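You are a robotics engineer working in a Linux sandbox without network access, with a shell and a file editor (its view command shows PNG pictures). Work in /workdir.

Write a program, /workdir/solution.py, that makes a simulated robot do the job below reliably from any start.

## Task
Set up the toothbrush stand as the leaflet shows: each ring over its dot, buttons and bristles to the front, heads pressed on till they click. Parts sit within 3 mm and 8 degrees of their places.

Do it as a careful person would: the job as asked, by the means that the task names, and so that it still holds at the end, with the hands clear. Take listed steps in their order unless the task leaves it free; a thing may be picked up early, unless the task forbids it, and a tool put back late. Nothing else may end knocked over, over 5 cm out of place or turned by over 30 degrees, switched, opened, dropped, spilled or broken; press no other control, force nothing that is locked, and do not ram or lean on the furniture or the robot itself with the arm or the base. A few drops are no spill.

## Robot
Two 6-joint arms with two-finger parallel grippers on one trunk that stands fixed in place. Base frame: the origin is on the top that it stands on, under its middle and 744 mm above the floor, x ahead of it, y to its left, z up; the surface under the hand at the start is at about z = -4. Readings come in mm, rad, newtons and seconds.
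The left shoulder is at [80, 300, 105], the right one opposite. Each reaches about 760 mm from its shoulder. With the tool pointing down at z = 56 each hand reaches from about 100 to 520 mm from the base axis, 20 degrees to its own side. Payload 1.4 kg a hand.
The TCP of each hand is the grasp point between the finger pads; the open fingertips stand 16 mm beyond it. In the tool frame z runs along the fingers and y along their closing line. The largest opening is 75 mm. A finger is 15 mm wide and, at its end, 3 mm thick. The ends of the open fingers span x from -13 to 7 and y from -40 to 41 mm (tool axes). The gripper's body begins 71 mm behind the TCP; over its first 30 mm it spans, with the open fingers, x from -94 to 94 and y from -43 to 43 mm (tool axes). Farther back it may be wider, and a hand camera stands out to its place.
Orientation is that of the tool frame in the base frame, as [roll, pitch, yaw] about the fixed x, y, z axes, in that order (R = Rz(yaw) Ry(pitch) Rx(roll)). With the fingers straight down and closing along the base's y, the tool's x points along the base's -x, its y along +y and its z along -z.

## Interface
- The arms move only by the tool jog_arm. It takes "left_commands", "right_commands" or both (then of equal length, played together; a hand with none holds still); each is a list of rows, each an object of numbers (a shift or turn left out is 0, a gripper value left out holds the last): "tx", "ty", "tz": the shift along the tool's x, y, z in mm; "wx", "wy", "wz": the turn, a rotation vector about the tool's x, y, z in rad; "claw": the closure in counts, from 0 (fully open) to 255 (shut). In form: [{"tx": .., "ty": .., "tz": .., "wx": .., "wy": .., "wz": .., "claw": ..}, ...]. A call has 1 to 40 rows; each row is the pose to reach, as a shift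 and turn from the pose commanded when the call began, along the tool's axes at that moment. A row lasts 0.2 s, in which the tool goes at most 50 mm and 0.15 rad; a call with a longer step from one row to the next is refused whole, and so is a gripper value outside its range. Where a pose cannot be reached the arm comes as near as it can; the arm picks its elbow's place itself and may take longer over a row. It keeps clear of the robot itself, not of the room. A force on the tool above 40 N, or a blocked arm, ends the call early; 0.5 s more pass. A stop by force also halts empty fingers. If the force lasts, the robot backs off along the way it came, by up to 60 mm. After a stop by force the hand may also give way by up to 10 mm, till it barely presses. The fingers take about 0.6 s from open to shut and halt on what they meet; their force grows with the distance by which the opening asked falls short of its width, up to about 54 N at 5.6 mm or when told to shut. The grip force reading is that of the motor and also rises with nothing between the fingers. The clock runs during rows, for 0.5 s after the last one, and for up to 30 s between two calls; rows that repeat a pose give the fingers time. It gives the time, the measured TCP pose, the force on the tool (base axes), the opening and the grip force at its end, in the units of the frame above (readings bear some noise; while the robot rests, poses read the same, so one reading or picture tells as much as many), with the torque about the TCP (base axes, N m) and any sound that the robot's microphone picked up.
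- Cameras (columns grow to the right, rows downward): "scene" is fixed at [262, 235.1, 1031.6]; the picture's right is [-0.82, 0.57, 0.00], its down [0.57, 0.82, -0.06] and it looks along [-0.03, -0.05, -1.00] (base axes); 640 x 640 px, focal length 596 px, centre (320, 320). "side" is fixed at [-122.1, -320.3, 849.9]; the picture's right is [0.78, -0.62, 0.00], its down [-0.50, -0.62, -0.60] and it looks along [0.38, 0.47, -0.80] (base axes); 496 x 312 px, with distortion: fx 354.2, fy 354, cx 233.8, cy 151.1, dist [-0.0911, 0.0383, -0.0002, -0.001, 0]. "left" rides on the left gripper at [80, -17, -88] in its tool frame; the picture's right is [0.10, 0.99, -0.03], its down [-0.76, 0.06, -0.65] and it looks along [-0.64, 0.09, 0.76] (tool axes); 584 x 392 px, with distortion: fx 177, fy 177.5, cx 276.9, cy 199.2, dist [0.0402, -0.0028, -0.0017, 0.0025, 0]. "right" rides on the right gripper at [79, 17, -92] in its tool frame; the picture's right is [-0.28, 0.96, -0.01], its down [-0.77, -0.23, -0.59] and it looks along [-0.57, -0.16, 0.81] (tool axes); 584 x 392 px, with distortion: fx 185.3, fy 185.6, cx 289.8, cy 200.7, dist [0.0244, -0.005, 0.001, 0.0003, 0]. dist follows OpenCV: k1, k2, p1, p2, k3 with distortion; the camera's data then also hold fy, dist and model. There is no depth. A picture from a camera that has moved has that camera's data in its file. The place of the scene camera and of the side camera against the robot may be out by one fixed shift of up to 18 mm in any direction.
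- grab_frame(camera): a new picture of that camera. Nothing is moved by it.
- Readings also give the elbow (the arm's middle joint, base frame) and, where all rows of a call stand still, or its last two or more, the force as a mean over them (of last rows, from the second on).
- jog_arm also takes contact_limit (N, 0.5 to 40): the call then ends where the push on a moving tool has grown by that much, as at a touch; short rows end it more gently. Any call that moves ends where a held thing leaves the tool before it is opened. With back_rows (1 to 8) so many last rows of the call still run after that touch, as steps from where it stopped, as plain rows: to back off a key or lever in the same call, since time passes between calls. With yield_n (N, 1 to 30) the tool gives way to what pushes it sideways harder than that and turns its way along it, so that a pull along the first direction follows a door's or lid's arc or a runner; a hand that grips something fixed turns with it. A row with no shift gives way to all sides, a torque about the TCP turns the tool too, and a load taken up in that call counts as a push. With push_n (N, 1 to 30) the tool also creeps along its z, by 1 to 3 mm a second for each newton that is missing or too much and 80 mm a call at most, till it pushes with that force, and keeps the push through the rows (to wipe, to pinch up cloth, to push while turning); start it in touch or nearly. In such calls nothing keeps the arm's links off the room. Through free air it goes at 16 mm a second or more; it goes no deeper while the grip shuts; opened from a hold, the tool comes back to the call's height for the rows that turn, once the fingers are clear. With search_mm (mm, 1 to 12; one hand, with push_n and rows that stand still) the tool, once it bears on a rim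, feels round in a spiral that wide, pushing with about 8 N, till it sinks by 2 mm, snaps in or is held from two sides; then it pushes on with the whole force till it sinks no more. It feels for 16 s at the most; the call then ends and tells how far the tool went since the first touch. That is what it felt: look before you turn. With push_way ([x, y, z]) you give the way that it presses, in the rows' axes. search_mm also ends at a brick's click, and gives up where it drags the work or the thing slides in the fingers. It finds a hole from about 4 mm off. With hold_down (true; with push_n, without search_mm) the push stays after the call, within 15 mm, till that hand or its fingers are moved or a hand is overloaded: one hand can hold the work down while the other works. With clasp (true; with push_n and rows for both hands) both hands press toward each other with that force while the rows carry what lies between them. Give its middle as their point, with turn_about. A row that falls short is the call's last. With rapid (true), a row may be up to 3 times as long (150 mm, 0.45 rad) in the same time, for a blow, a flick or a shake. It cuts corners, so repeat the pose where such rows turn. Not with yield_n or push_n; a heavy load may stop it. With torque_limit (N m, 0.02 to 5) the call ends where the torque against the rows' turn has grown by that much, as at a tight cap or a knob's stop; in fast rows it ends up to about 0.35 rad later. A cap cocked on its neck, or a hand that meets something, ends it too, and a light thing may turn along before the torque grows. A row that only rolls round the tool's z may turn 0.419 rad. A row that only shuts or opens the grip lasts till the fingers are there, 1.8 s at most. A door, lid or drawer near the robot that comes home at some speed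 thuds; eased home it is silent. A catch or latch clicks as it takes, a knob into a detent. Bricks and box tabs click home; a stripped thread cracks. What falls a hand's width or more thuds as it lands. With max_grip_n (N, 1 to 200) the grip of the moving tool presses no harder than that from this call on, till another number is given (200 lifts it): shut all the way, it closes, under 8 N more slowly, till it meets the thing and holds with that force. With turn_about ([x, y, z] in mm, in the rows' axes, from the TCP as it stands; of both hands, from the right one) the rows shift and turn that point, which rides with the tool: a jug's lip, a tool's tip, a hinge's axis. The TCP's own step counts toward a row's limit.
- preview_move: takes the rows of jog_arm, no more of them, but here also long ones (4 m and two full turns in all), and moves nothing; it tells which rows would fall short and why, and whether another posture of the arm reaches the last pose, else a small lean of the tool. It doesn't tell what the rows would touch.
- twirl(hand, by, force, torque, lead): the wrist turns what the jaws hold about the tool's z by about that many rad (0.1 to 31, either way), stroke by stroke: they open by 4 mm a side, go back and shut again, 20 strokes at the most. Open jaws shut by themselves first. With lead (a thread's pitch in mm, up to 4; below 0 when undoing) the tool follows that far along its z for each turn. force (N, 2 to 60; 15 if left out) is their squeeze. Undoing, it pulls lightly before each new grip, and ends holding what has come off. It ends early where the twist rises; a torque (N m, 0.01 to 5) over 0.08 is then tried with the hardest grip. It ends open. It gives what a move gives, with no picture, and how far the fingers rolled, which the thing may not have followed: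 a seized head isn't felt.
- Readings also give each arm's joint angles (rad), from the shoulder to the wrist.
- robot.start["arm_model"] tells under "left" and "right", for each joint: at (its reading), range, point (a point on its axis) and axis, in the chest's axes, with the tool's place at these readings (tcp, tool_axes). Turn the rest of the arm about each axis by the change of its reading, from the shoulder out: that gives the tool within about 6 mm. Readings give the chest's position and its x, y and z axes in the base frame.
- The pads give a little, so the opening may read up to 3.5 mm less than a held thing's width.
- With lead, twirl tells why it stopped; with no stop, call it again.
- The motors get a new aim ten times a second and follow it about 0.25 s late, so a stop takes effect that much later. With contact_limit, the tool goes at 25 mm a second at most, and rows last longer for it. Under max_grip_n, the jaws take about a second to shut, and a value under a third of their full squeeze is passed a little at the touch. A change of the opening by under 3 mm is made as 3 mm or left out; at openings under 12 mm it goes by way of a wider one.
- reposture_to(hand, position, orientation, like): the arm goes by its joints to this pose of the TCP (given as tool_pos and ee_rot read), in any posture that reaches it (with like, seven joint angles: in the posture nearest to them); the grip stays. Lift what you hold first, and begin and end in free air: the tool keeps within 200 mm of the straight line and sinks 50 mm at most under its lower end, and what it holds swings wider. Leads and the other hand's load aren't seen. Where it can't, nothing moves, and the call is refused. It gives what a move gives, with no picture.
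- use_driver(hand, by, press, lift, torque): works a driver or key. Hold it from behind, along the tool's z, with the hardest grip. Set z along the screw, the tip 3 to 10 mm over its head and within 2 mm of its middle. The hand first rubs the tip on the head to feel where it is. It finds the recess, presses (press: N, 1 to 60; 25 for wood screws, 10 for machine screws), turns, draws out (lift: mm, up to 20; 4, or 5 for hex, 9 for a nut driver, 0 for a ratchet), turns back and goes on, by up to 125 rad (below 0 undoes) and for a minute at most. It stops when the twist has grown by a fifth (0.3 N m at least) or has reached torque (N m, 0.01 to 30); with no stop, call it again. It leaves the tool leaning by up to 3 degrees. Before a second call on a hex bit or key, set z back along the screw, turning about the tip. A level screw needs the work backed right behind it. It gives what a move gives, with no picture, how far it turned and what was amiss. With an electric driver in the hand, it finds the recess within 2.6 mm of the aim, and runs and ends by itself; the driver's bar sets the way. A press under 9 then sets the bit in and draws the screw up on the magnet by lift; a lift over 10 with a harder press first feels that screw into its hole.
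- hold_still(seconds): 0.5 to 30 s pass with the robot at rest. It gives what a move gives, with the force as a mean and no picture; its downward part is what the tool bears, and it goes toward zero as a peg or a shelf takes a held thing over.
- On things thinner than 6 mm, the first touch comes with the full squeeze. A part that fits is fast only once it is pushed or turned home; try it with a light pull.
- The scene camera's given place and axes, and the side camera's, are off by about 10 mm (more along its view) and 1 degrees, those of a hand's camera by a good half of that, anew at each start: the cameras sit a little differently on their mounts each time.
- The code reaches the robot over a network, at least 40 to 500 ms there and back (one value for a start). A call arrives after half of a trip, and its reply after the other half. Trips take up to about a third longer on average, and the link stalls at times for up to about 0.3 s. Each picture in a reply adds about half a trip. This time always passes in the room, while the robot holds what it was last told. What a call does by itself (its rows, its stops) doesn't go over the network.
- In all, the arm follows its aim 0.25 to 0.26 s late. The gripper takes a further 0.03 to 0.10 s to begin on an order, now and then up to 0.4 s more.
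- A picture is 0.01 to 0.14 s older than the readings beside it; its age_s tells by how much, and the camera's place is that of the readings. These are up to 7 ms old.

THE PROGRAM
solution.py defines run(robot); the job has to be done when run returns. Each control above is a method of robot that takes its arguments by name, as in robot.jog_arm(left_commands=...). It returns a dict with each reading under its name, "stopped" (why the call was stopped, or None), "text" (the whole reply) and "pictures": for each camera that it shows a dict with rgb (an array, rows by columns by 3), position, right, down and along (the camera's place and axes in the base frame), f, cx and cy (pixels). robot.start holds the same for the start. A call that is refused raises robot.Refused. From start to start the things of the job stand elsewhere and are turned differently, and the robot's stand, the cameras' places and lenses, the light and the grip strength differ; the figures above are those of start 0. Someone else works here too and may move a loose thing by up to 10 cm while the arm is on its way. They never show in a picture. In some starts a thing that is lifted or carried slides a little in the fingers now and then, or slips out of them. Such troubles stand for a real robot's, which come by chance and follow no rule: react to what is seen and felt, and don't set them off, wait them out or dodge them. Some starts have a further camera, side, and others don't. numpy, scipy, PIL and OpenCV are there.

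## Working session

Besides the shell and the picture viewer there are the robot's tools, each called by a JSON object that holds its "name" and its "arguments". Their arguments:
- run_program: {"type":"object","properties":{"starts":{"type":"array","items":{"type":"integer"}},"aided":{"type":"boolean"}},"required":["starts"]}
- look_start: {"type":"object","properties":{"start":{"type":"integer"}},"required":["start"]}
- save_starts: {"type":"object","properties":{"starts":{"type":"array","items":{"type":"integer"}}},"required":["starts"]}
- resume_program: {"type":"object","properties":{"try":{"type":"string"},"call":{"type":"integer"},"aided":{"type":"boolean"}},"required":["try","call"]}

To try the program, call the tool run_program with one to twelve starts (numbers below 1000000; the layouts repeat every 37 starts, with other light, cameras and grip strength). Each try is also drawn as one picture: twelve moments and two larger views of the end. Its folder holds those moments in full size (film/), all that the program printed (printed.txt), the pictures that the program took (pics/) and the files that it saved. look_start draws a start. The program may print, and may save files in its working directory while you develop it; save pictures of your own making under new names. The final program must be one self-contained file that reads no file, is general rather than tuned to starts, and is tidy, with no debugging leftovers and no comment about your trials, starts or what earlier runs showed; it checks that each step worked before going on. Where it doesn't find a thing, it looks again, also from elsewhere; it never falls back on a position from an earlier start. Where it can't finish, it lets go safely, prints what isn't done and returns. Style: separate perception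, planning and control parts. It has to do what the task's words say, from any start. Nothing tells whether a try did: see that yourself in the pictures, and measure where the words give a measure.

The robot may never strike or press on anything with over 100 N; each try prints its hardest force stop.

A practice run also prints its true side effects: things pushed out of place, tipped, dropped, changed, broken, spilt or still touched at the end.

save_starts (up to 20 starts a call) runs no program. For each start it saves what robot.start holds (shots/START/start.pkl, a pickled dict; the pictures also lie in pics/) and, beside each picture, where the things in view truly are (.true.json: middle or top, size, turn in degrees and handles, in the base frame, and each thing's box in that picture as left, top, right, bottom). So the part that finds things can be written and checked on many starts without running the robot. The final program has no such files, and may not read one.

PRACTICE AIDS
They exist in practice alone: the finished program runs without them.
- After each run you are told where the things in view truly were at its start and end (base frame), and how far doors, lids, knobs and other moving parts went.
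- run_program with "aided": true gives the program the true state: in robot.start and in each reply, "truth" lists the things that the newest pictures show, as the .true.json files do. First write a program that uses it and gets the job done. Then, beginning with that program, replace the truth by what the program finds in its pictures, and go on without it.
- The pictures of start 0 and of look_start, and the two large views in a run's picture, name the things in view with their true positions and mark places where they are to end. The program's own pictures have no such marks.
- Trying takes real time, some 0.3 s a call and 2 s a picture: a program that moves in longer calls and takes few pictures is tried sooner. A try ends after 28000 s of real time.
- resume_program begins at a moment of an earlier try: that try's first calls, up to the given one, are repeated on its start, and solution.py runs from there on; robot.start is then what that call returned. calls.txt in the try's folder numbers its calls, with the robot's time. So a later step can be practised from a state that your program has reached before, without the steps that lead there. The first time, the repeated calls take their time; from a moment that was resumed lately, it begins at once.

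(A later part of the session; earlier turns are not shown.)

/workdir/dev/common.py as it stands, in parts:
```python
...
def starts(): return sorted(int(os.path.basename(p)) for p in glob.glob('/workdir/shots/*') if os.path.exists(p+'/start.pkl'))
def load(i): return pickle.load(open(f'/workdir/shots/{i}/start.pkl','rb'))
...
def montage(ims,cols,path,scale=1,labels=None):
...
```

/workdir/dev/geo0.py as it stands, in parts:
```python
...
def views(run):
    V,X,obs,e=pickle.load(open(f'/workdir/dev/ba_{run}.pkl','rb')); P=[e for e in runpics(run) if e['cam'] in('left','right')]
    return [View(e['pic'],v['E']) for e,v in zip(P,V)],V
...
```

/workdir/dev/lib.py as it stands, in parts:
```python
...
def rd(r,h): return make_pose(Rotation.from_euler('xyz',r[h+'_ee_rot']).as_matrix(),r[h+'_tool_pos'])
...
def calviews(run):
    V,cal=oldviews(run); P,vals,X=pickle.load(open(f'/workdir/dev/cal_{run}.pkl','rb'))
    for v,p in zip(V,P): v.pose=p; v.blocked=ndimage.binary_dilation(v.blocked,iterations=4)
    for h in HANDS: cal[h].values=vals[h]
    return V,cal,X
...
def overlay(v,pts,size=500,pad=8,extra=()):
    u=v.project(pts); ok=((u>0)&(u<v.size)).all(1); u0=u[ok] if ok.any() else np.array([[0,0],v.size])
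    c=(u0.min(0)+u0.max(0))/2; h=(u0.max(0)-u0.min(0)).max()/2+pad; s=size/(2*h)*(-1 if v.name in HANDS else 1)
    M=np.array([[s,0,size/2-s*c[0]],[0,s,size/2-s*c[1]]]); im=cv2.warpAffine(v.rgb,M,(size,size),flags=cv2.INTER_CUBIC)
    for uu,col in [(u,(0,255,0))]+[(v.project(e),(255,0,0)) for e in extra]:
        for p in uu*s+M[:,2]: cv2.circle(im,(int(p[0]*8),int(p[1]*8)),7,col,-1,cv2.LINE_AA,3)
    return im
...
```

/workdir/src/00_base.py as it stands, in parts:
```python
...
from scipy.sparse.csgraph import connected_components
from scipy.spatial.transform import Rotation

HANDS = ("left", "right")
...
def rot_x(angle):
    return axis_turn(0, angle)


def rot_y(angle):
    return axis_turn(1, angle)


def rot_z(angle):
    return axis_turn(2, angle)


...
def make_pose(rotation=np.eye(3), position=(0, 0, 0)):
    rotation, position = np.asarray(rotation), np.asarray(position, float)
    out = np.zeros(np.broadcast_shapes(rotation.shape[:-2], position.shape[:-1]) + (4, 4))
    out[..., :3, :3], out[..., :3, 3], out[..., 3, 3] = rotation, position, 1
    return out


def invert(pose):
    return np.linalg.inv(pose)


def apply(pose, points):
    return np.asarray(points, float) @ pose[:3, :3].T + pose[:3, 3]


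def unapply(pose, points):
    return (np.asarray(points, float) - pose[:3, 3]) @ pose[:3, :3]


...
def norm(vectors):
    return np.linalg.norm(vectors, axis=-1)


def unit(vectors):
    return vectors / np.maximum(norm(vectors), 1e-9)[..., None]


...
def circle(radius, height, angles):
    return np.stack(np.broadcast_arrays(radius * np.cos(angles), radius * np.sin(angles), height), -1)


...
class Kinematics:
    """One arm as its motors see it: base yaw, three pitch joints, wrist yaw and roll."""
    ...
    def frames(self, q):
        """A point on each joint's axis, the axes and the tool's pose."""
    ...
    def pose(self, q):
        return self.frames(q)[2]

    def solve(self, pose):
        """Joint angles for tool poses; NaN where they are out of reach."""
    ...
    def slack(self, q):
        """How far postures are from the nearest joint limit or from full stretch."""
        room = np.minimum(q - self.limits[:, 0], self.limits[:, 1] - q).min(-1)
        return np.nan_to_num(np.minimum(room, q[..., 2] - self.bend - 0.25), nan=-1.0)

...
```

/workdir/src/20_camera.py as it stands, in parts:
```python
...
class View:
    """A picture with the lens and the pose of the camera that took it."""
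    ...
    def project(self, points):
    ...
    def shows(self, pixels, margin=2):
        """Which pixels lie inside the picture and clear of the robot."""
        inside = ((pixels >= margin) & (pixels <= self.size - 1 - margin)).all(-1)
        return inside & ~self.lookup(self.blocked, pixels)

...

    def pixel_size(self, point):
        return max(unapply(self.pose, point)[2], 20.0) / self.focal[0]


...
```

View /workdir/pics/b.png

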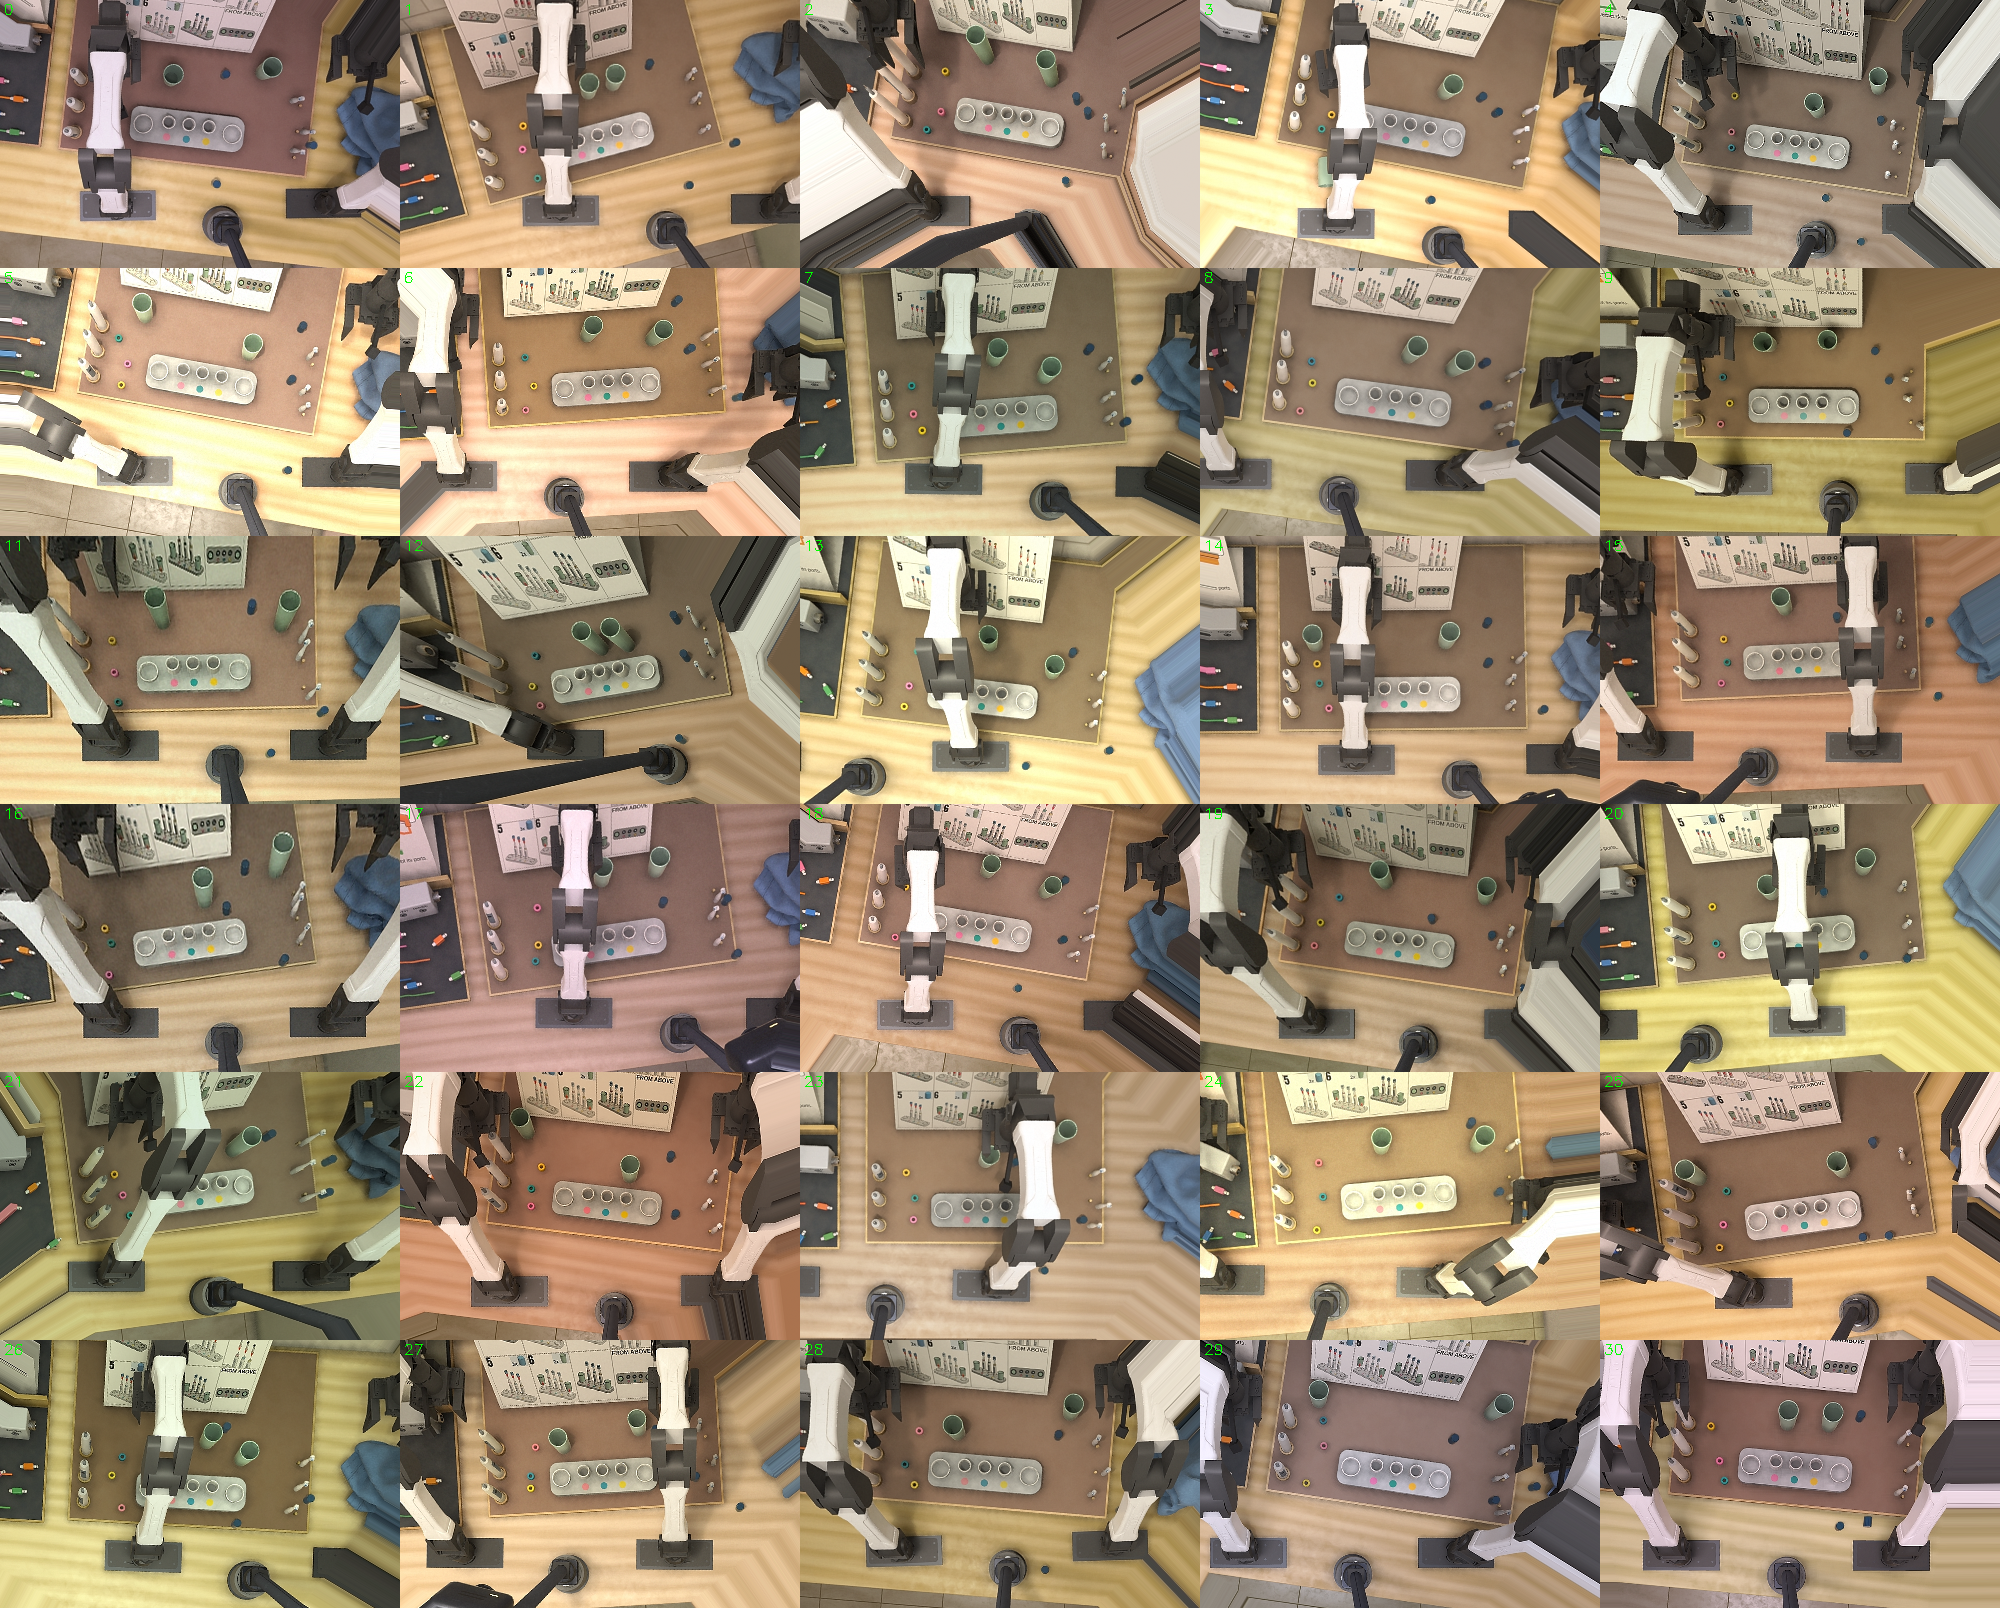

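```bash
cd /workdir
cat > src/10_robot_shape.py <<'E'


class Hull:
    """A convex piece of the robot."""

    def __init__(self, corners):
        self.corners = np.array(corners, float)
        hull = ConvexHull(self.corners)
        self.planes = np.unique(hull.equations.round(6), axis=0)
        ends = self.corners[hull.simplices]
        self.rim = np.unique(np.linspace(ends, np.roll(ends, 1, 1), 5).reshape(-1, 3).round(3), axis=0)

    @classmethod
    def box(cls, xs, ys, zs):
        return cls(list(itertools.product(xs, ys, zs)))

    @classmethod
    def loft(cls, *sections):
        """The hull of rectangles, each given by its x range, y range and z."""
        return cls([(x, y, z) for xs, ys, z in sections for x in xs for y in ys])

    def distance(self, points):
        return (points @ self.planes[:, :3].T + self.planes[:, 3]).max(-1)


class ArmShape:
    """The room that an arm takes up."""

    FINGER = (((-3, 5), 3, 16), ((-20, 6), 8, 0), ((-45, 6), 17, -22), ((-98, 6), 36, -50), ((-98, 6), 36, -58))
    PALM = (Hull.box((-100, 9), (-48, 48), (-92, -56)), Hull.box((-76, -12), (-32, 32), (-200, -92)))
    LINK_WIDTHS = ((36, 44), (34, 36), (34, 36))

    def __init__(self, kinematics, mount):
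        self.kinematics = kinematics
        self.fingers = [(side, Hull.loft(*[(xs, (0, side * thick), z) for xs, thick, z in sections]))
                        for side in (-1, 1) for sections in (self.FINGER[:3], self.FINGER[2:])]
        housing = apply(mount, Hull.box((-14, 14), (-14, 14), (-36, 2)).corners)
        strut = Hull.box((-7, 7), (-7, 7), (-7, 7)).corners
        self.camera = (Hull(housing), Hull(np.vstack([strut + housing.mean(0), strut + [-15, 0, -125]])))
        self.links = [Hull.box((-thick, thick), (-wide, wide), (-thick, length + thick))
                      for (thick, wide), length in zip(self.LINK_WIDTHS, kinematics.lengths[1:])]

    def hand(self, tool, opening):
        """The gripper's hulls, each with its pose."""
        return ([(hull, tool @ make_pose(position=(0, side * opening / 2, 0))) for side, hull in self.fingers]
                + [(hull, tool) for hull in self.PALM])

    def whole(self, joints, tool, opening):
        points, axes, _ = self.kinematics.frames(joints)
        pieces = self.hand(tool, opening) + [(hull, tool) for hull in self.camera]
        for k, hull in enumerate(self.links, 1):
            along, across = unit(points[..., k + 1, :] - points[..., k, :]), axes[..., k, :]
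            pieces.append((hull, make_pose(np.stack([np.cross(across, along), across, along], -1), points[..., k, :])))
        return pieces
E
sed -i 's/^from scipy.spatial.transform import Rotation/from scipy.spatial import ConvexHull\nfrom scipy.spatial.transform import Rotation/' src/00_base.py
cd dev && cat > t9.py <<'E'
from lib import *
V=pickle.load(open('/workdir/runs/008_start0/views.pkl','rb'))
_,cal,_=calviews('005_start0')
sh={h:ArmShape(cal[h].kinematics,cal[h].stated_mount) for h in HANDS}
for h in HANDS: print(cal[h].values[18:21])
def draw(im,v,pieces,col,s=2):
    for hull,P in pieces:
        p=apply(P,hull.rim); p=p[unapply(v.pose,p)[:,2]>8]
        if len(p)>2: cv2.polylines(im,[cv2.convexHull(((v.project(p)+.5)*s).astype(np.int32))],True,col,1)
ims=[]
for i in (10,21,27,36):
    v=V[i]; o='left' if v.name=='right' else 'right'
    im=cv2.resize((255*(v.rgb/255)**0.6).astype(np.uint8),None,fx=1.6,fy=1.6)
    draw(im,v,sh[v.name].hand(v.tool,v.opening),(0,255,0),1.6); draw(im,v,sh[o].whole(v.other[2],v.other[0],v.other[1]),(255,0,0),1.6); ims.append(im[::-1,::-1])
s=load(0)
for n in ('scene','side'):
    v=View(n,s['pictures'][n]); k=627/v.size[1]*(1 if n=='scene' else .9); im=cv2.resize(v.rgb,None,fx=k,fy=k)
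    for h in HANDS: draw(im,v,sh[h].whole(cal[h].kinematics.solve(rd(s,h)),rd(s,h),75),(255,0,0),k)
    ims.append(im)
montage(ims,2,'a.png')
E
python t9.py
```

```text
[-0.03 -6.06  1.68]
[ -0.91   0.18 -10.89]
```

View /workdir/pics/a.png

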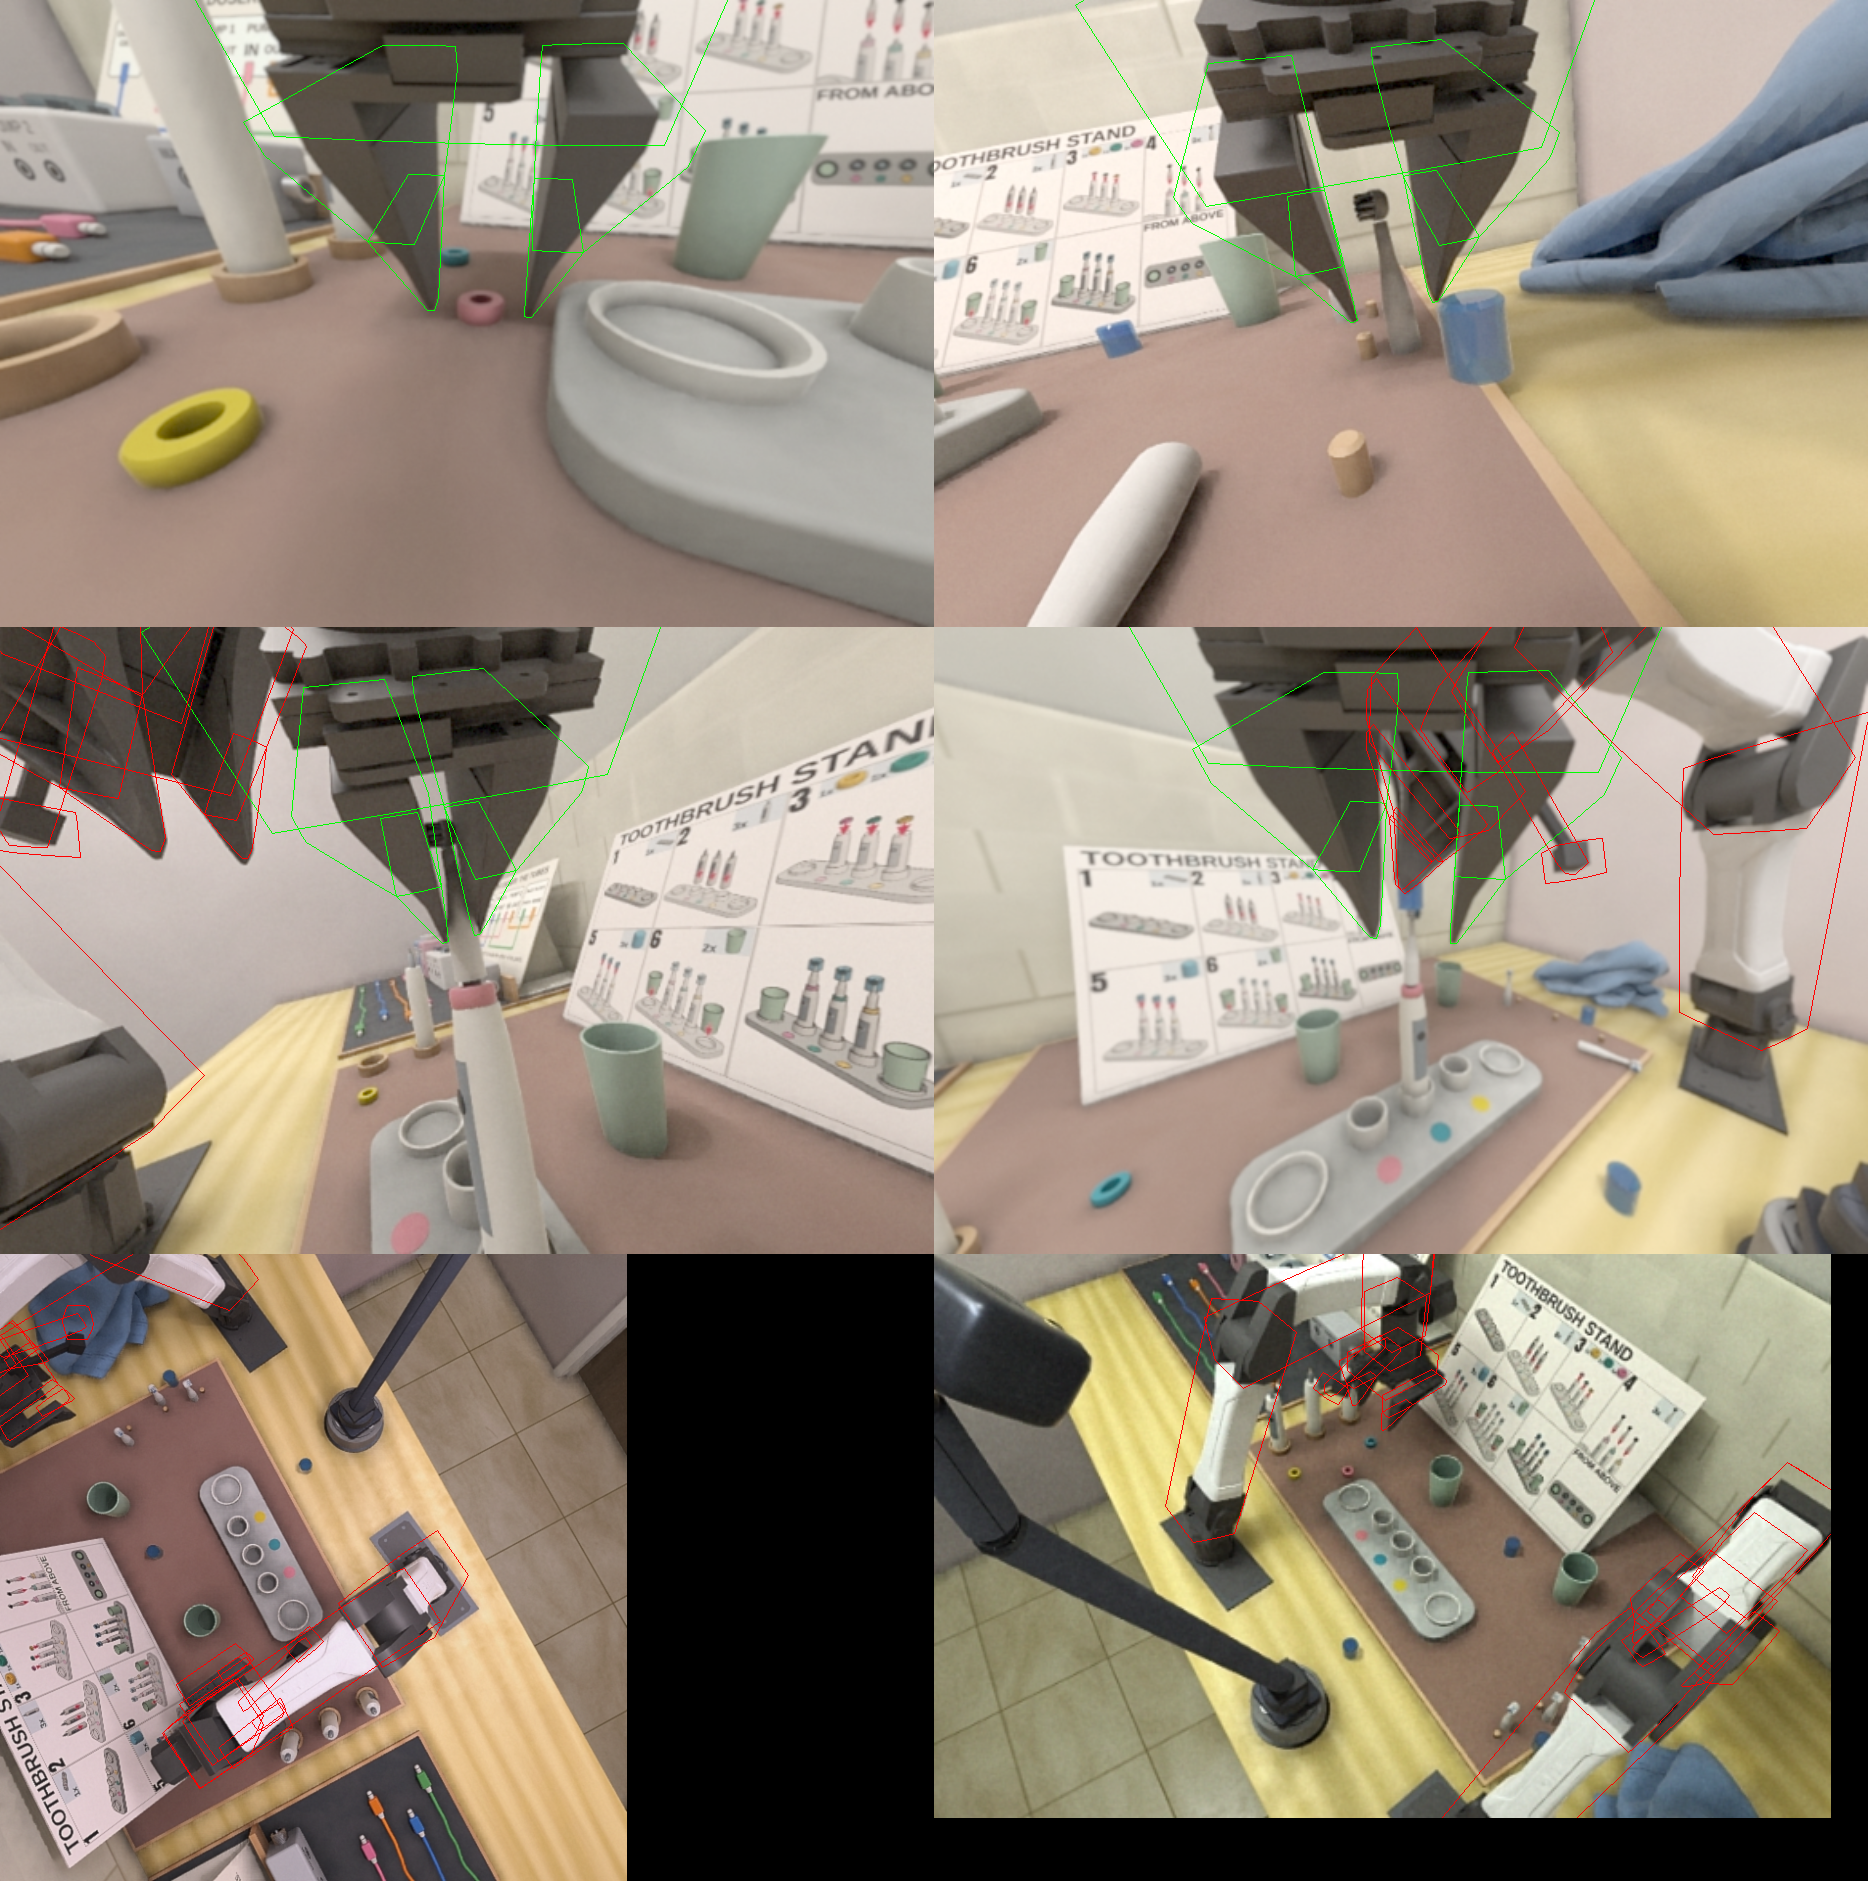

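```bash
cd /workdir/dev && cat > t10.py <<'E'
from lib import *
V=pickle.load(open('/workdir/runs/006_start0/views.pkl','rb'))
print(len(V)); 
for i,v in enumerate(V): print(i,type(v), (v.name,v.opening,[k for k in v.__dict__]) if hasattr(v,'name') else [type(x) for x in v])
E
python t10.py | cut -c1-200 | head -8; cat t4.py
```

```text
12
0 <class 'lib.View'> ('right', 75.1, ['name', 'rgb', 'focal', 'centre', 'distortion', 'pose', 'size', 'blocked', 'posture', 'tool', 'opening', 'other'])
1 <class 'lib.View'> ('left', 75.1, ['name', 'rgb', 'focal', 'centre', 'distortion', 'pose', 'size', 'blocked', 'posture', 'tool', 'opening'])
2 <class 'lib.View'> ('right', 75.1, ['name', 'rgb', 'focal', 'centre', 'distortion', 'pose', 'size', 'blocked', 'posture', 'tool', 'opening', 'other'])
3 <class 'lib.View'> ('left', 9.5, ['name', 'rgb', 'focal', 'centre', 'distortion', 'pose', 'size', 'blocked', 'posture', 'tool', 'opening'])
4 <class 'lib.View'> ('right', 75.1, ['name', 'rgb', 'focal', 'centre', 'distortion', 'pose', 'size', 'blocked', 'posture', 'tool', 'opening', 'other'])
5 <class 'lib.View'> ('left', 29.6, ['name', 'rgb', 'focal', 'centre', 'distortion', 'pose', 'size', 'blocked', 'posture', 'tool', 'opening'])
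6 <class 'lib.View'> ('right', 75.1, ['name', 'rgb', 'focal', 'centre', 'distortion', 'pose', 'size', 'blocked', 'posture', 'tool', 'opening', 'other'])
from lib import *
V=pickle.load(open('../runs/006_start0/views.pkl','rb')); ims=[]
for v in V[::2]:
    T,op,q=v.other; e=unapply(T,v.eye); 
    if abs(e[1])>abs(e[0]):
        x,z=np.meshgrid(np.arange(110,-120,-.45),np.arange(-180,30,.45)); P=np.stack([x,x*0+np.sign(e[1])*op/2,z],-1)
    else:
        x,z=np.meshgrid(np.arange(110,-120,-.45),np.arange(-180,30,.45)); P=np.stack([np.clip(z,-70,0)*0.6,x,z],-1)
    im=(255*(np.clip(v.colours(v.project(apply(T,P))),0,255)/255)**.55).astype(np.uint8)
    g=((abs((x+10)%20-10)<.23)&(np.arange(len(x))[:,None]%4==0))|((abs((z+10)%20-10)<.23)&(np.arange(x.shape[1])%4==0)); im[g]=(0,255,0); im[g&((abs(x)<1)|(abs(z)<1))]=(255,0,0); ims.append(im); print(e)
montage(ims,3,'a.png')
```

```bash
cd /workdir && python - <<'E'
import re
p='src/10_robot_shape.py'; s=open(p).read()
s=s.replace("((-45, 6), 17, -22), ((-98, 6), 36, -50), ((-98, 6), 36, -58))","((-45, 6), 15.5, -22), ((-96, 6), 27, -50), ((-96, 6), 27, -66))")
s=s.replace("Hull.box((-100, 9), (-48, 48), (-92, -56))","Hull.box((-96, 8), (-44, 44), (-95, -63))")
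open(p,'w').write(s)
E
cd dev && cat >> lib.py <<'E'
def drawhulls(im,v,pieces,col,s=2):
    for hull,P in pieces:
        p=apply(P,hull.rim); p=p[unapply(v.pose,p)[:,2]>8]
        if len(p)>2: cv2.polylines(im,[cv2.convexHull(((v.project(p)+.5)*s).astype(np.int32))],True,col,1)
E
cat > t10.py <<'E'
from lib import *
V=pickle.load(open('/workdir/runs/006_start0/views.pkl','rb'))
_,cal,_=calviews('005_start0')
sh={h:ArmShape(cal[h].kinematics,cal[h].stated_mount) for h in HANDS}
ims=[]
for v in V[::2]:
    im=cv2.resize((255*(v.rgb/255)**0.55).astype(np.uint8),None,fx=2,fy=2); drawhulls(im,v,sh['left'].whole(v.other[2],v.other[0],v.other[1])[:8],(255,0,0),2)
    c=(v.project(apply(v.other[0],[-20,0,-50]))*2).astype(int); im=np.pad(im,((300,300),(300,300),(0,0)))[c[1]+50:c[1]+550,c[0]:c[0]+600]; ims.append(im[::-1,::-1])
for v in V[1:6:2]:
    im=(255*(v.rgb/255)**0.55).astype(np.uint8); drawhulls(im,v,sh['left'].hand(v.tool,v.opening),(0,255,0),1); ims.append(im[::-1,::-1])
montage(ims,3,'a.png')
E
python t10.py
```

```text
(no output)
```

View /workdir/pics/a.png

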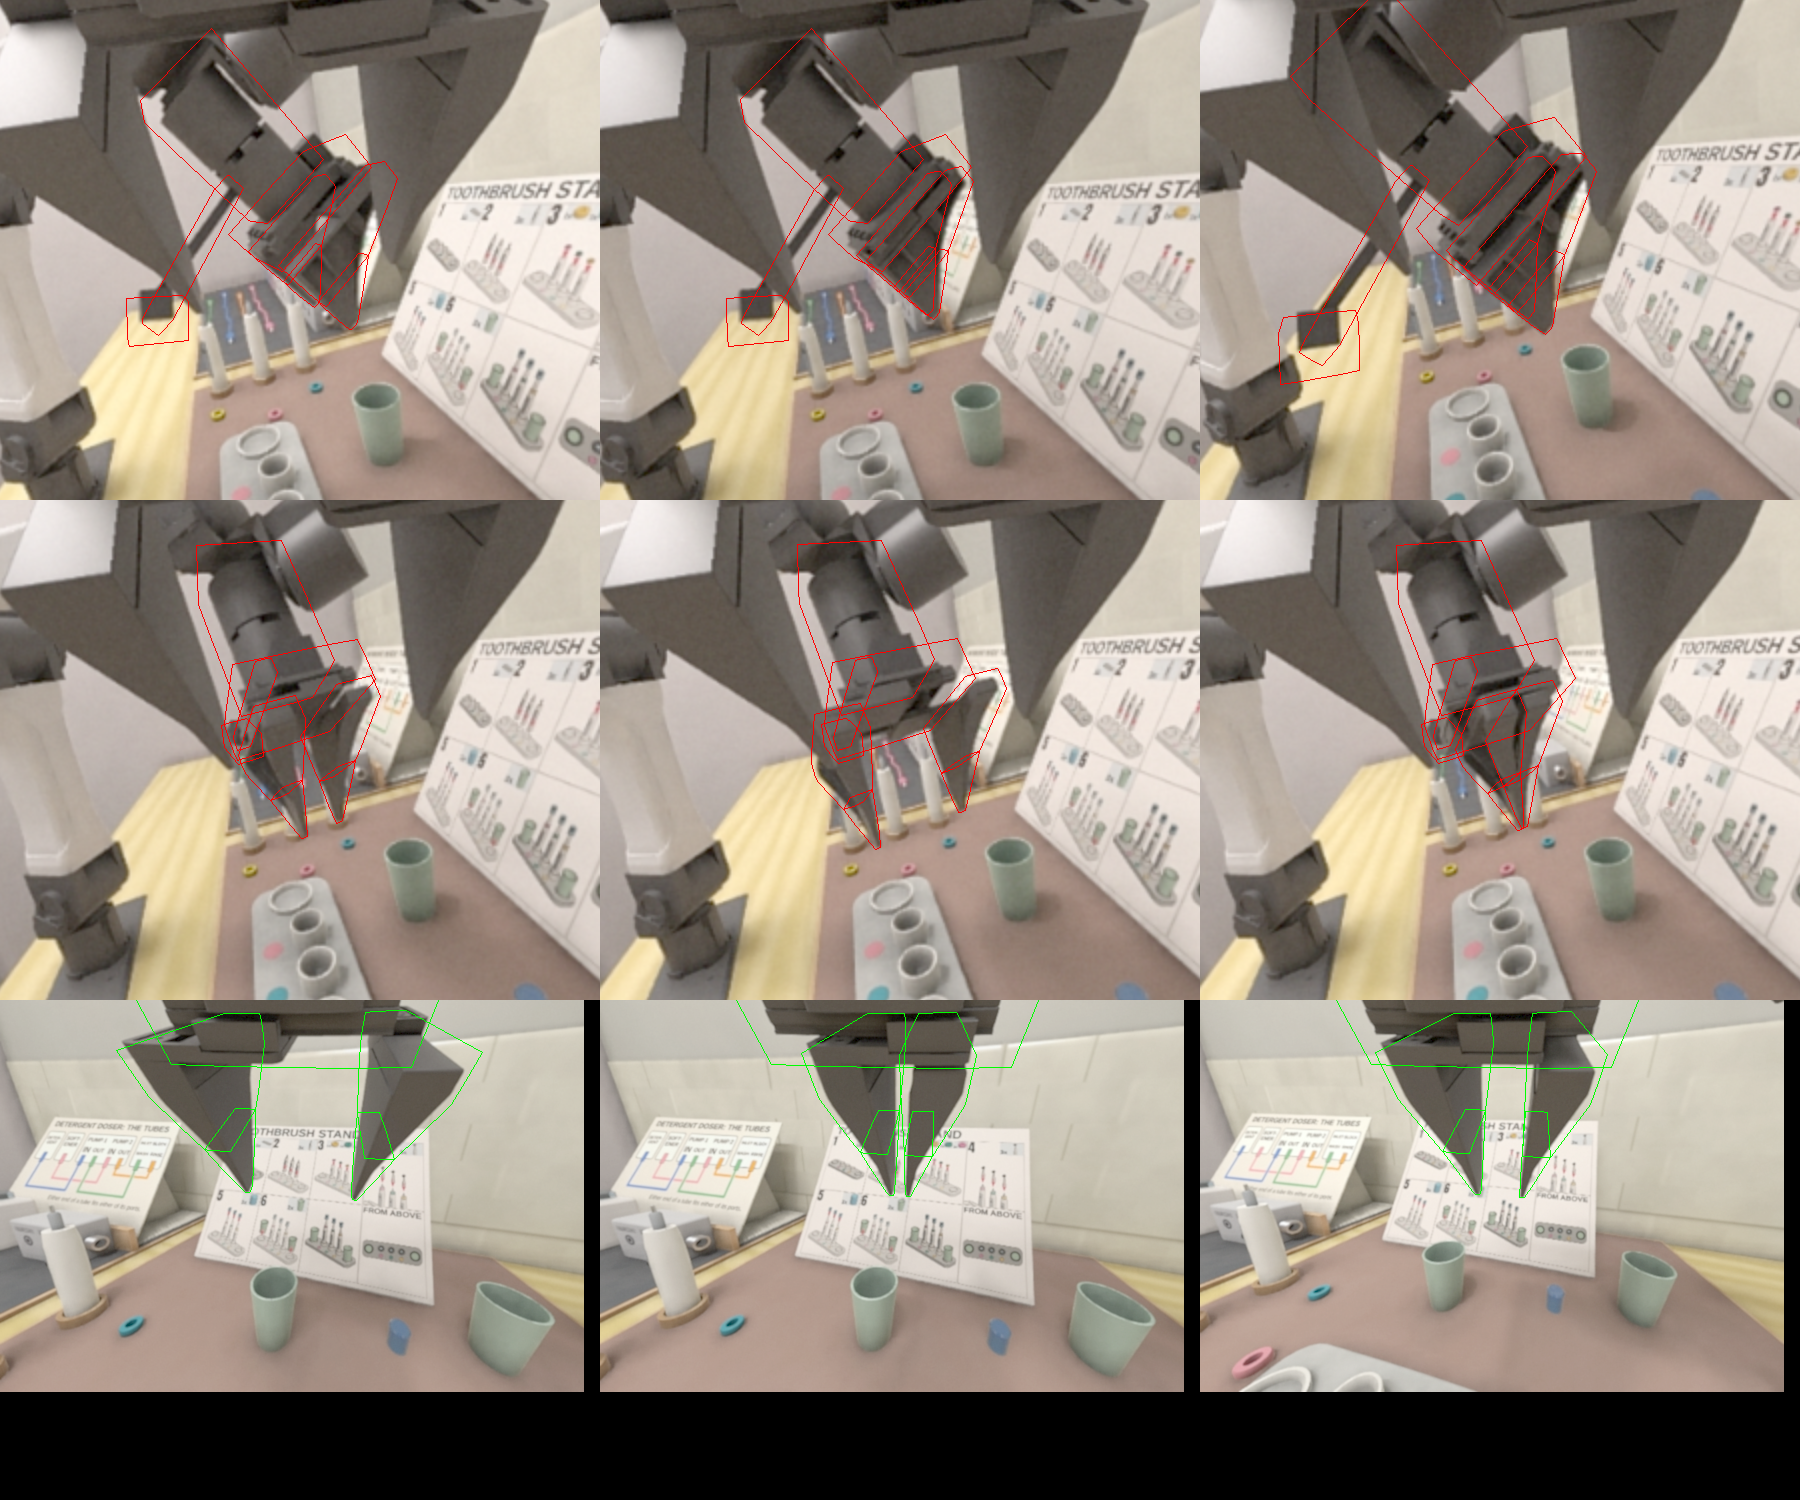

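```bash
cd /workdir/dev && cat > t11.py <<'E'
from lib import *
M={h:[] for h in HANDS}
for i in starts():
    s=load(i)
    for h in HANDS:
        m=invert(rd(s,h))@View(h,s['pictures'][h]).pose; M[h].append(np.r_[m[:3,3],m[:3,2],m[:3,0],s['pictures'][h]['f'],s['pictures'][h]['rgb'].shape[:2]])
for h in HANDS: a=np.array(M[h]); print(h,a.min(0),a.mean(0),a.max(0),sep='\n')
V=pickle.load(open('/workdir/runs/006_start0/views.pkl','rb'))[::2][2:4]+[v for v in pickle.load(open('/workdir/runs/008_start0/views.pkl','rb'))]
ims=[];lab=[]
for v in V:
    T=v.other[0]; c=apply(T,[85,0,-105]); u=v.project(c)
    if (u>20).all() and (u<v.size-20).all() and norm(c-v.eye)<330:
        im=overlay(v,apply(T,Hull.box((60,110),(-25,25),(-130,-80)).corners),size=300,extra=[apply(T,[[85,0,-105],[85,0,-105]])]); ims.append((255*(im/255)**.6).astype(np.uint8)); lab.append(v.name+str(unapply(T,v.eye).round()))
montage(ims[:18],6,'a.png',labels=lab)
E
python t11.py
```

```text
left
[ 74.94 -20.52 -94.59  -0.71   0.07   0.7    0.09   0.95  -0.1  177.   392.   584.  ]
[ 81.49 -14.3  -91.18  -0.64   0.13   0.75   0.19   0.98  -0.01 211.17 392.   584.  ]
[ 88.2   -9.13 -88.84  -0.58   0.2    0.81   0.31   1.     0.08 244.8  392.   584.  ]
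right
[ 73.89  10.05 -94.53  -0.71  -0.21   0.69  -0.32   0.95  -0.1  174.7  392.   584.  ]
[ 80.83  14.91 -91.28  -0.64  -0.14   0.75  -0.2    0.98   0.01 208.55 392.   584.  ]
[ 87.12  22.12 -88.23  -0.57  -0.06   0.81  -0.11   0.99   0.11 260.3  392.   584.  ]
```

View /workdir/pics/a.png

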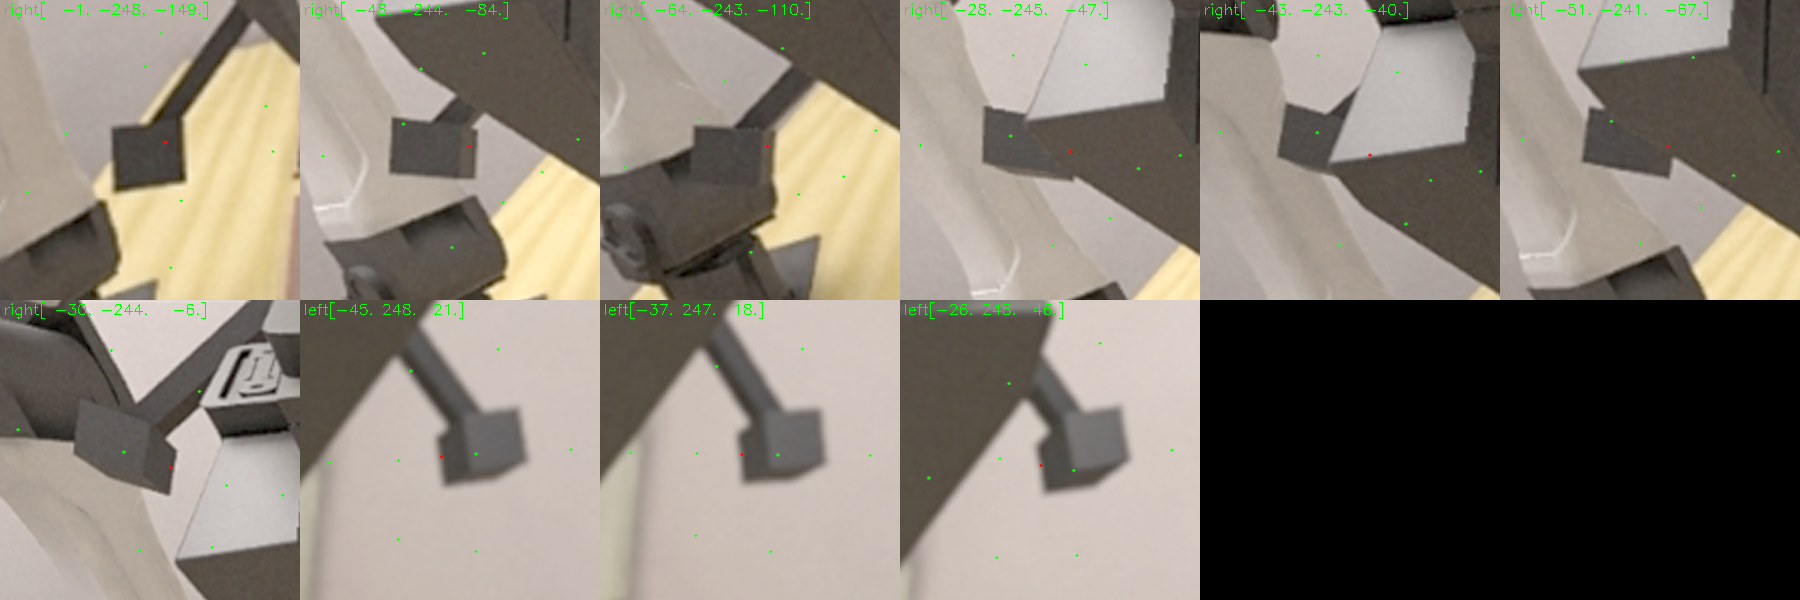

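```bash
cd /workdir && python - <<'E'
p='src/10_robot_shape.py'; s=open(p).read()
s=s.replace("Hull.box((-14, 14), (-14, 14), (-36, 2))","Hull.box((-15, 15), (-12, 22), (-34, 0))")
s=s.replace("((-45, 6), 15.5, -22), ((-96, 6), 27, -50), ((-96, 6), 27, -66))","((-45, 6), 15, -22), ((-96, 6), 25, -50), ((-96, 6), 27, -66))")
open(p,'w').write(s)
p='src/20_camera.py'; s=open(p).read()
s=s.replace('''    def pixel_size(self, point):''','''    def outline_mask(self, clouds):
        """The pixels inside the convex outline of any of some clouds of points."""
        mask = np.zeros(self.rgb.shape[:2], np.uint8)
        for points in clouds:
            ahead = points[unapply(self.pose, points)[:, 2] > 8]
            if len(ahead) > 2:
                cv2.fillConvexPoly(mask, cv2.convexHull(np.rint(self.project(ahead)).astype(np.int32)), 1)
        return mask > 0

    def pixel_size(self, point):''')
open(p,'w').write(s)
E
cd dev && cat > t12.py <<'E'
from lib import *
s=load(1); h='left'; k=Kinematics(s,h); mount=invert(rd(s,h))@View(h,s['pictures'][h]).pose; sh=ArmShape(k,mount); v=View(h,s['pictures'][h]); print(v.focal)
print({tuple(np.round(load(i)['left_tool_pos'],-1)) for i in starts()})
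POST=[(0,300,250,.5,0,0),(-.5,330,250,.6,.0,.9),(-1.0,300,260,.6,0,-.5),(-1.2,200,250,.5,0,0),(-1.1,210,270,.6,.2,-1.5),(-.5,190,250,.5,0,0),(-.3,260,260,.6,-.4,1.6),(-.4,280,330,1.1,0,0),(.1,300,270,.8,.5,-.2),(.3,260,260,.6,.3,-1.6),(.2,190,260,.6,0,0),(.7,280,270,.8,-.5,.4),(1.1,220,260,.6,-.2,1.5),(1.1,200,250,.5,0,0)]
X,Y=np.meshgrid(np.arange(640,-100,-4.),np.arange(800,-300,-4.),indexing='ij'); G=np.stack([X,Y,0*X+10],-1); cov=np.zeros(X.shape); ims=[]; Q=[]
for az,r,z,p,l,ro in POST:
    T=make_pose(rot_z(az)@rot_y(np.pi-p)@rot_x(l)@rot_z(ro),np.r_[k.base[:2]+circle(r,0,az)[:2],z]); q=k.solve(T); Q.append(q)
    pcs=sh.whole(q,T,10); C=np.vstack([apply(P,hl.corners) for hl,P in pcs[:8]])
    print(q,round(k.slack(q),2),C.min(0),C.max(0))
    v.pose=T@mount; v.blocked=v.outline_mask([apply(P,hl.rim) for hl,P in pcs[:6]+pcs[8:]]); ok=v.shows(v.project(G))&(unapply(v.pose,G)[...,2]>50)
    c=ok*np.clip(350/norm(G-v.eye),0,1)**2; cov+=c; ims.append(np.dstack([c*255]*3).astype(np.uint8))
ims.append(np.dstack([np.clip(cov/4,0,1)*255]*3).astype(np.uint8))
for im in ims: cv2.circle(im,(125,145),25,(255,0,0)); cv2.circle(im,(200,160),10,(255,0,0))
montage(ims,5,'a.png')
E
python t12.py
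```

```text
[231.5 231.8]
{(np.float64(400.0), np.float64(290.0), np.float64(130.0)), (np.float64(190.0), np.float64(630.0), np.float64(120.0)), (np.float64(190.0), np.float64(630.0), np.float64(110.0)), (np.float64(400.0), np.float64(290.0), np.float64(140.0)), (np.float64(400.0), np.float64(300.0), np.float64(120.0)), (np.float64(400.0), np.float64(290.0), np.float64(120.0)), (np.float64(190.0), np.float64(620.0), np.float64(120.0)), (np.float64(400.0), np.float64(290.0), np.float64(110.0)), (np.float64(390.0), np.float64(220.0), np.float64(120.0))}
[ 0.   -0.08  1.43  1.3   0.    0.  ] 0.24 [201.51 255.9  233.56] [420.28 343.9  461.95]
[-0.63 -0.13  1.54  1.13 -0.07  0.79] 0.41 [223.7   58.55 231.5 ] [364.68 282.74 455.9 ]
[-0.91 -0.18  1.52  1.21  0.05 -0.43] 0.33 [ 81.22   8.24 242.15] [302.25 164.11 471.39]
[-1.2  -0.42  1.67  1.4   0.    0.  ] 0.13 [ 45.02  46.44 233.56] [193.06 258.78 461.95]
[-0.56 -0.48  1.76  1.43  0.47 -1.  ] 0.11 [ 34.19  95.89 252.09] [255.21 275.83 448.69]
[-0.5  -0.46  1.68  1.42  0.    0.  ] 0.12 [ 77.6  144.29 233.56] [295.26 281.58 461.95]
[-0.82 -0.27  1.75  1.34 -0.64  1.06] 0.2 [154.37  99.47 242.38] [324.89 314.98 425.74]
[-0.4  -0.55  1.73  0.86  0.    0.  ] 0.68 [146.28 155.24 271.02] [335.4  287.63 488.45]
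[ 0.47 -0.19  1.61  1.12  0.74  0.14] 0.41 [196.05 314.98 253.27] [398.22 459.59 455.71]
[ 0.78 -0.33  1.77  1.29  0.54 -1.14] 0.24 [151.66 276.05 242.15] [325.04 492.   432.4 ]
[ 0.2  -0.53  1.7   1.37  0.    0.  ] 0.17 [ 89.37 272.48 243.97] [302.16 389.44 467.98]
[ 0.28 -0.24  1.66  1.17 -0.77 -0.01] 0.37 [160.45 309.85 252.87] [365.81 498.06 451.4 ]
[ 0.59 -0.47  1.81  1.36 -0.46  1.03] 0.17 [ 34.54 332.88 242.09] [259.74 512.82 438.69]
[ 1.1  -0.42  1.67  1.4   0.    0.  ] 0.13 [ 81.78 327.86 233.56] [214.45 546.26 461.95]
```

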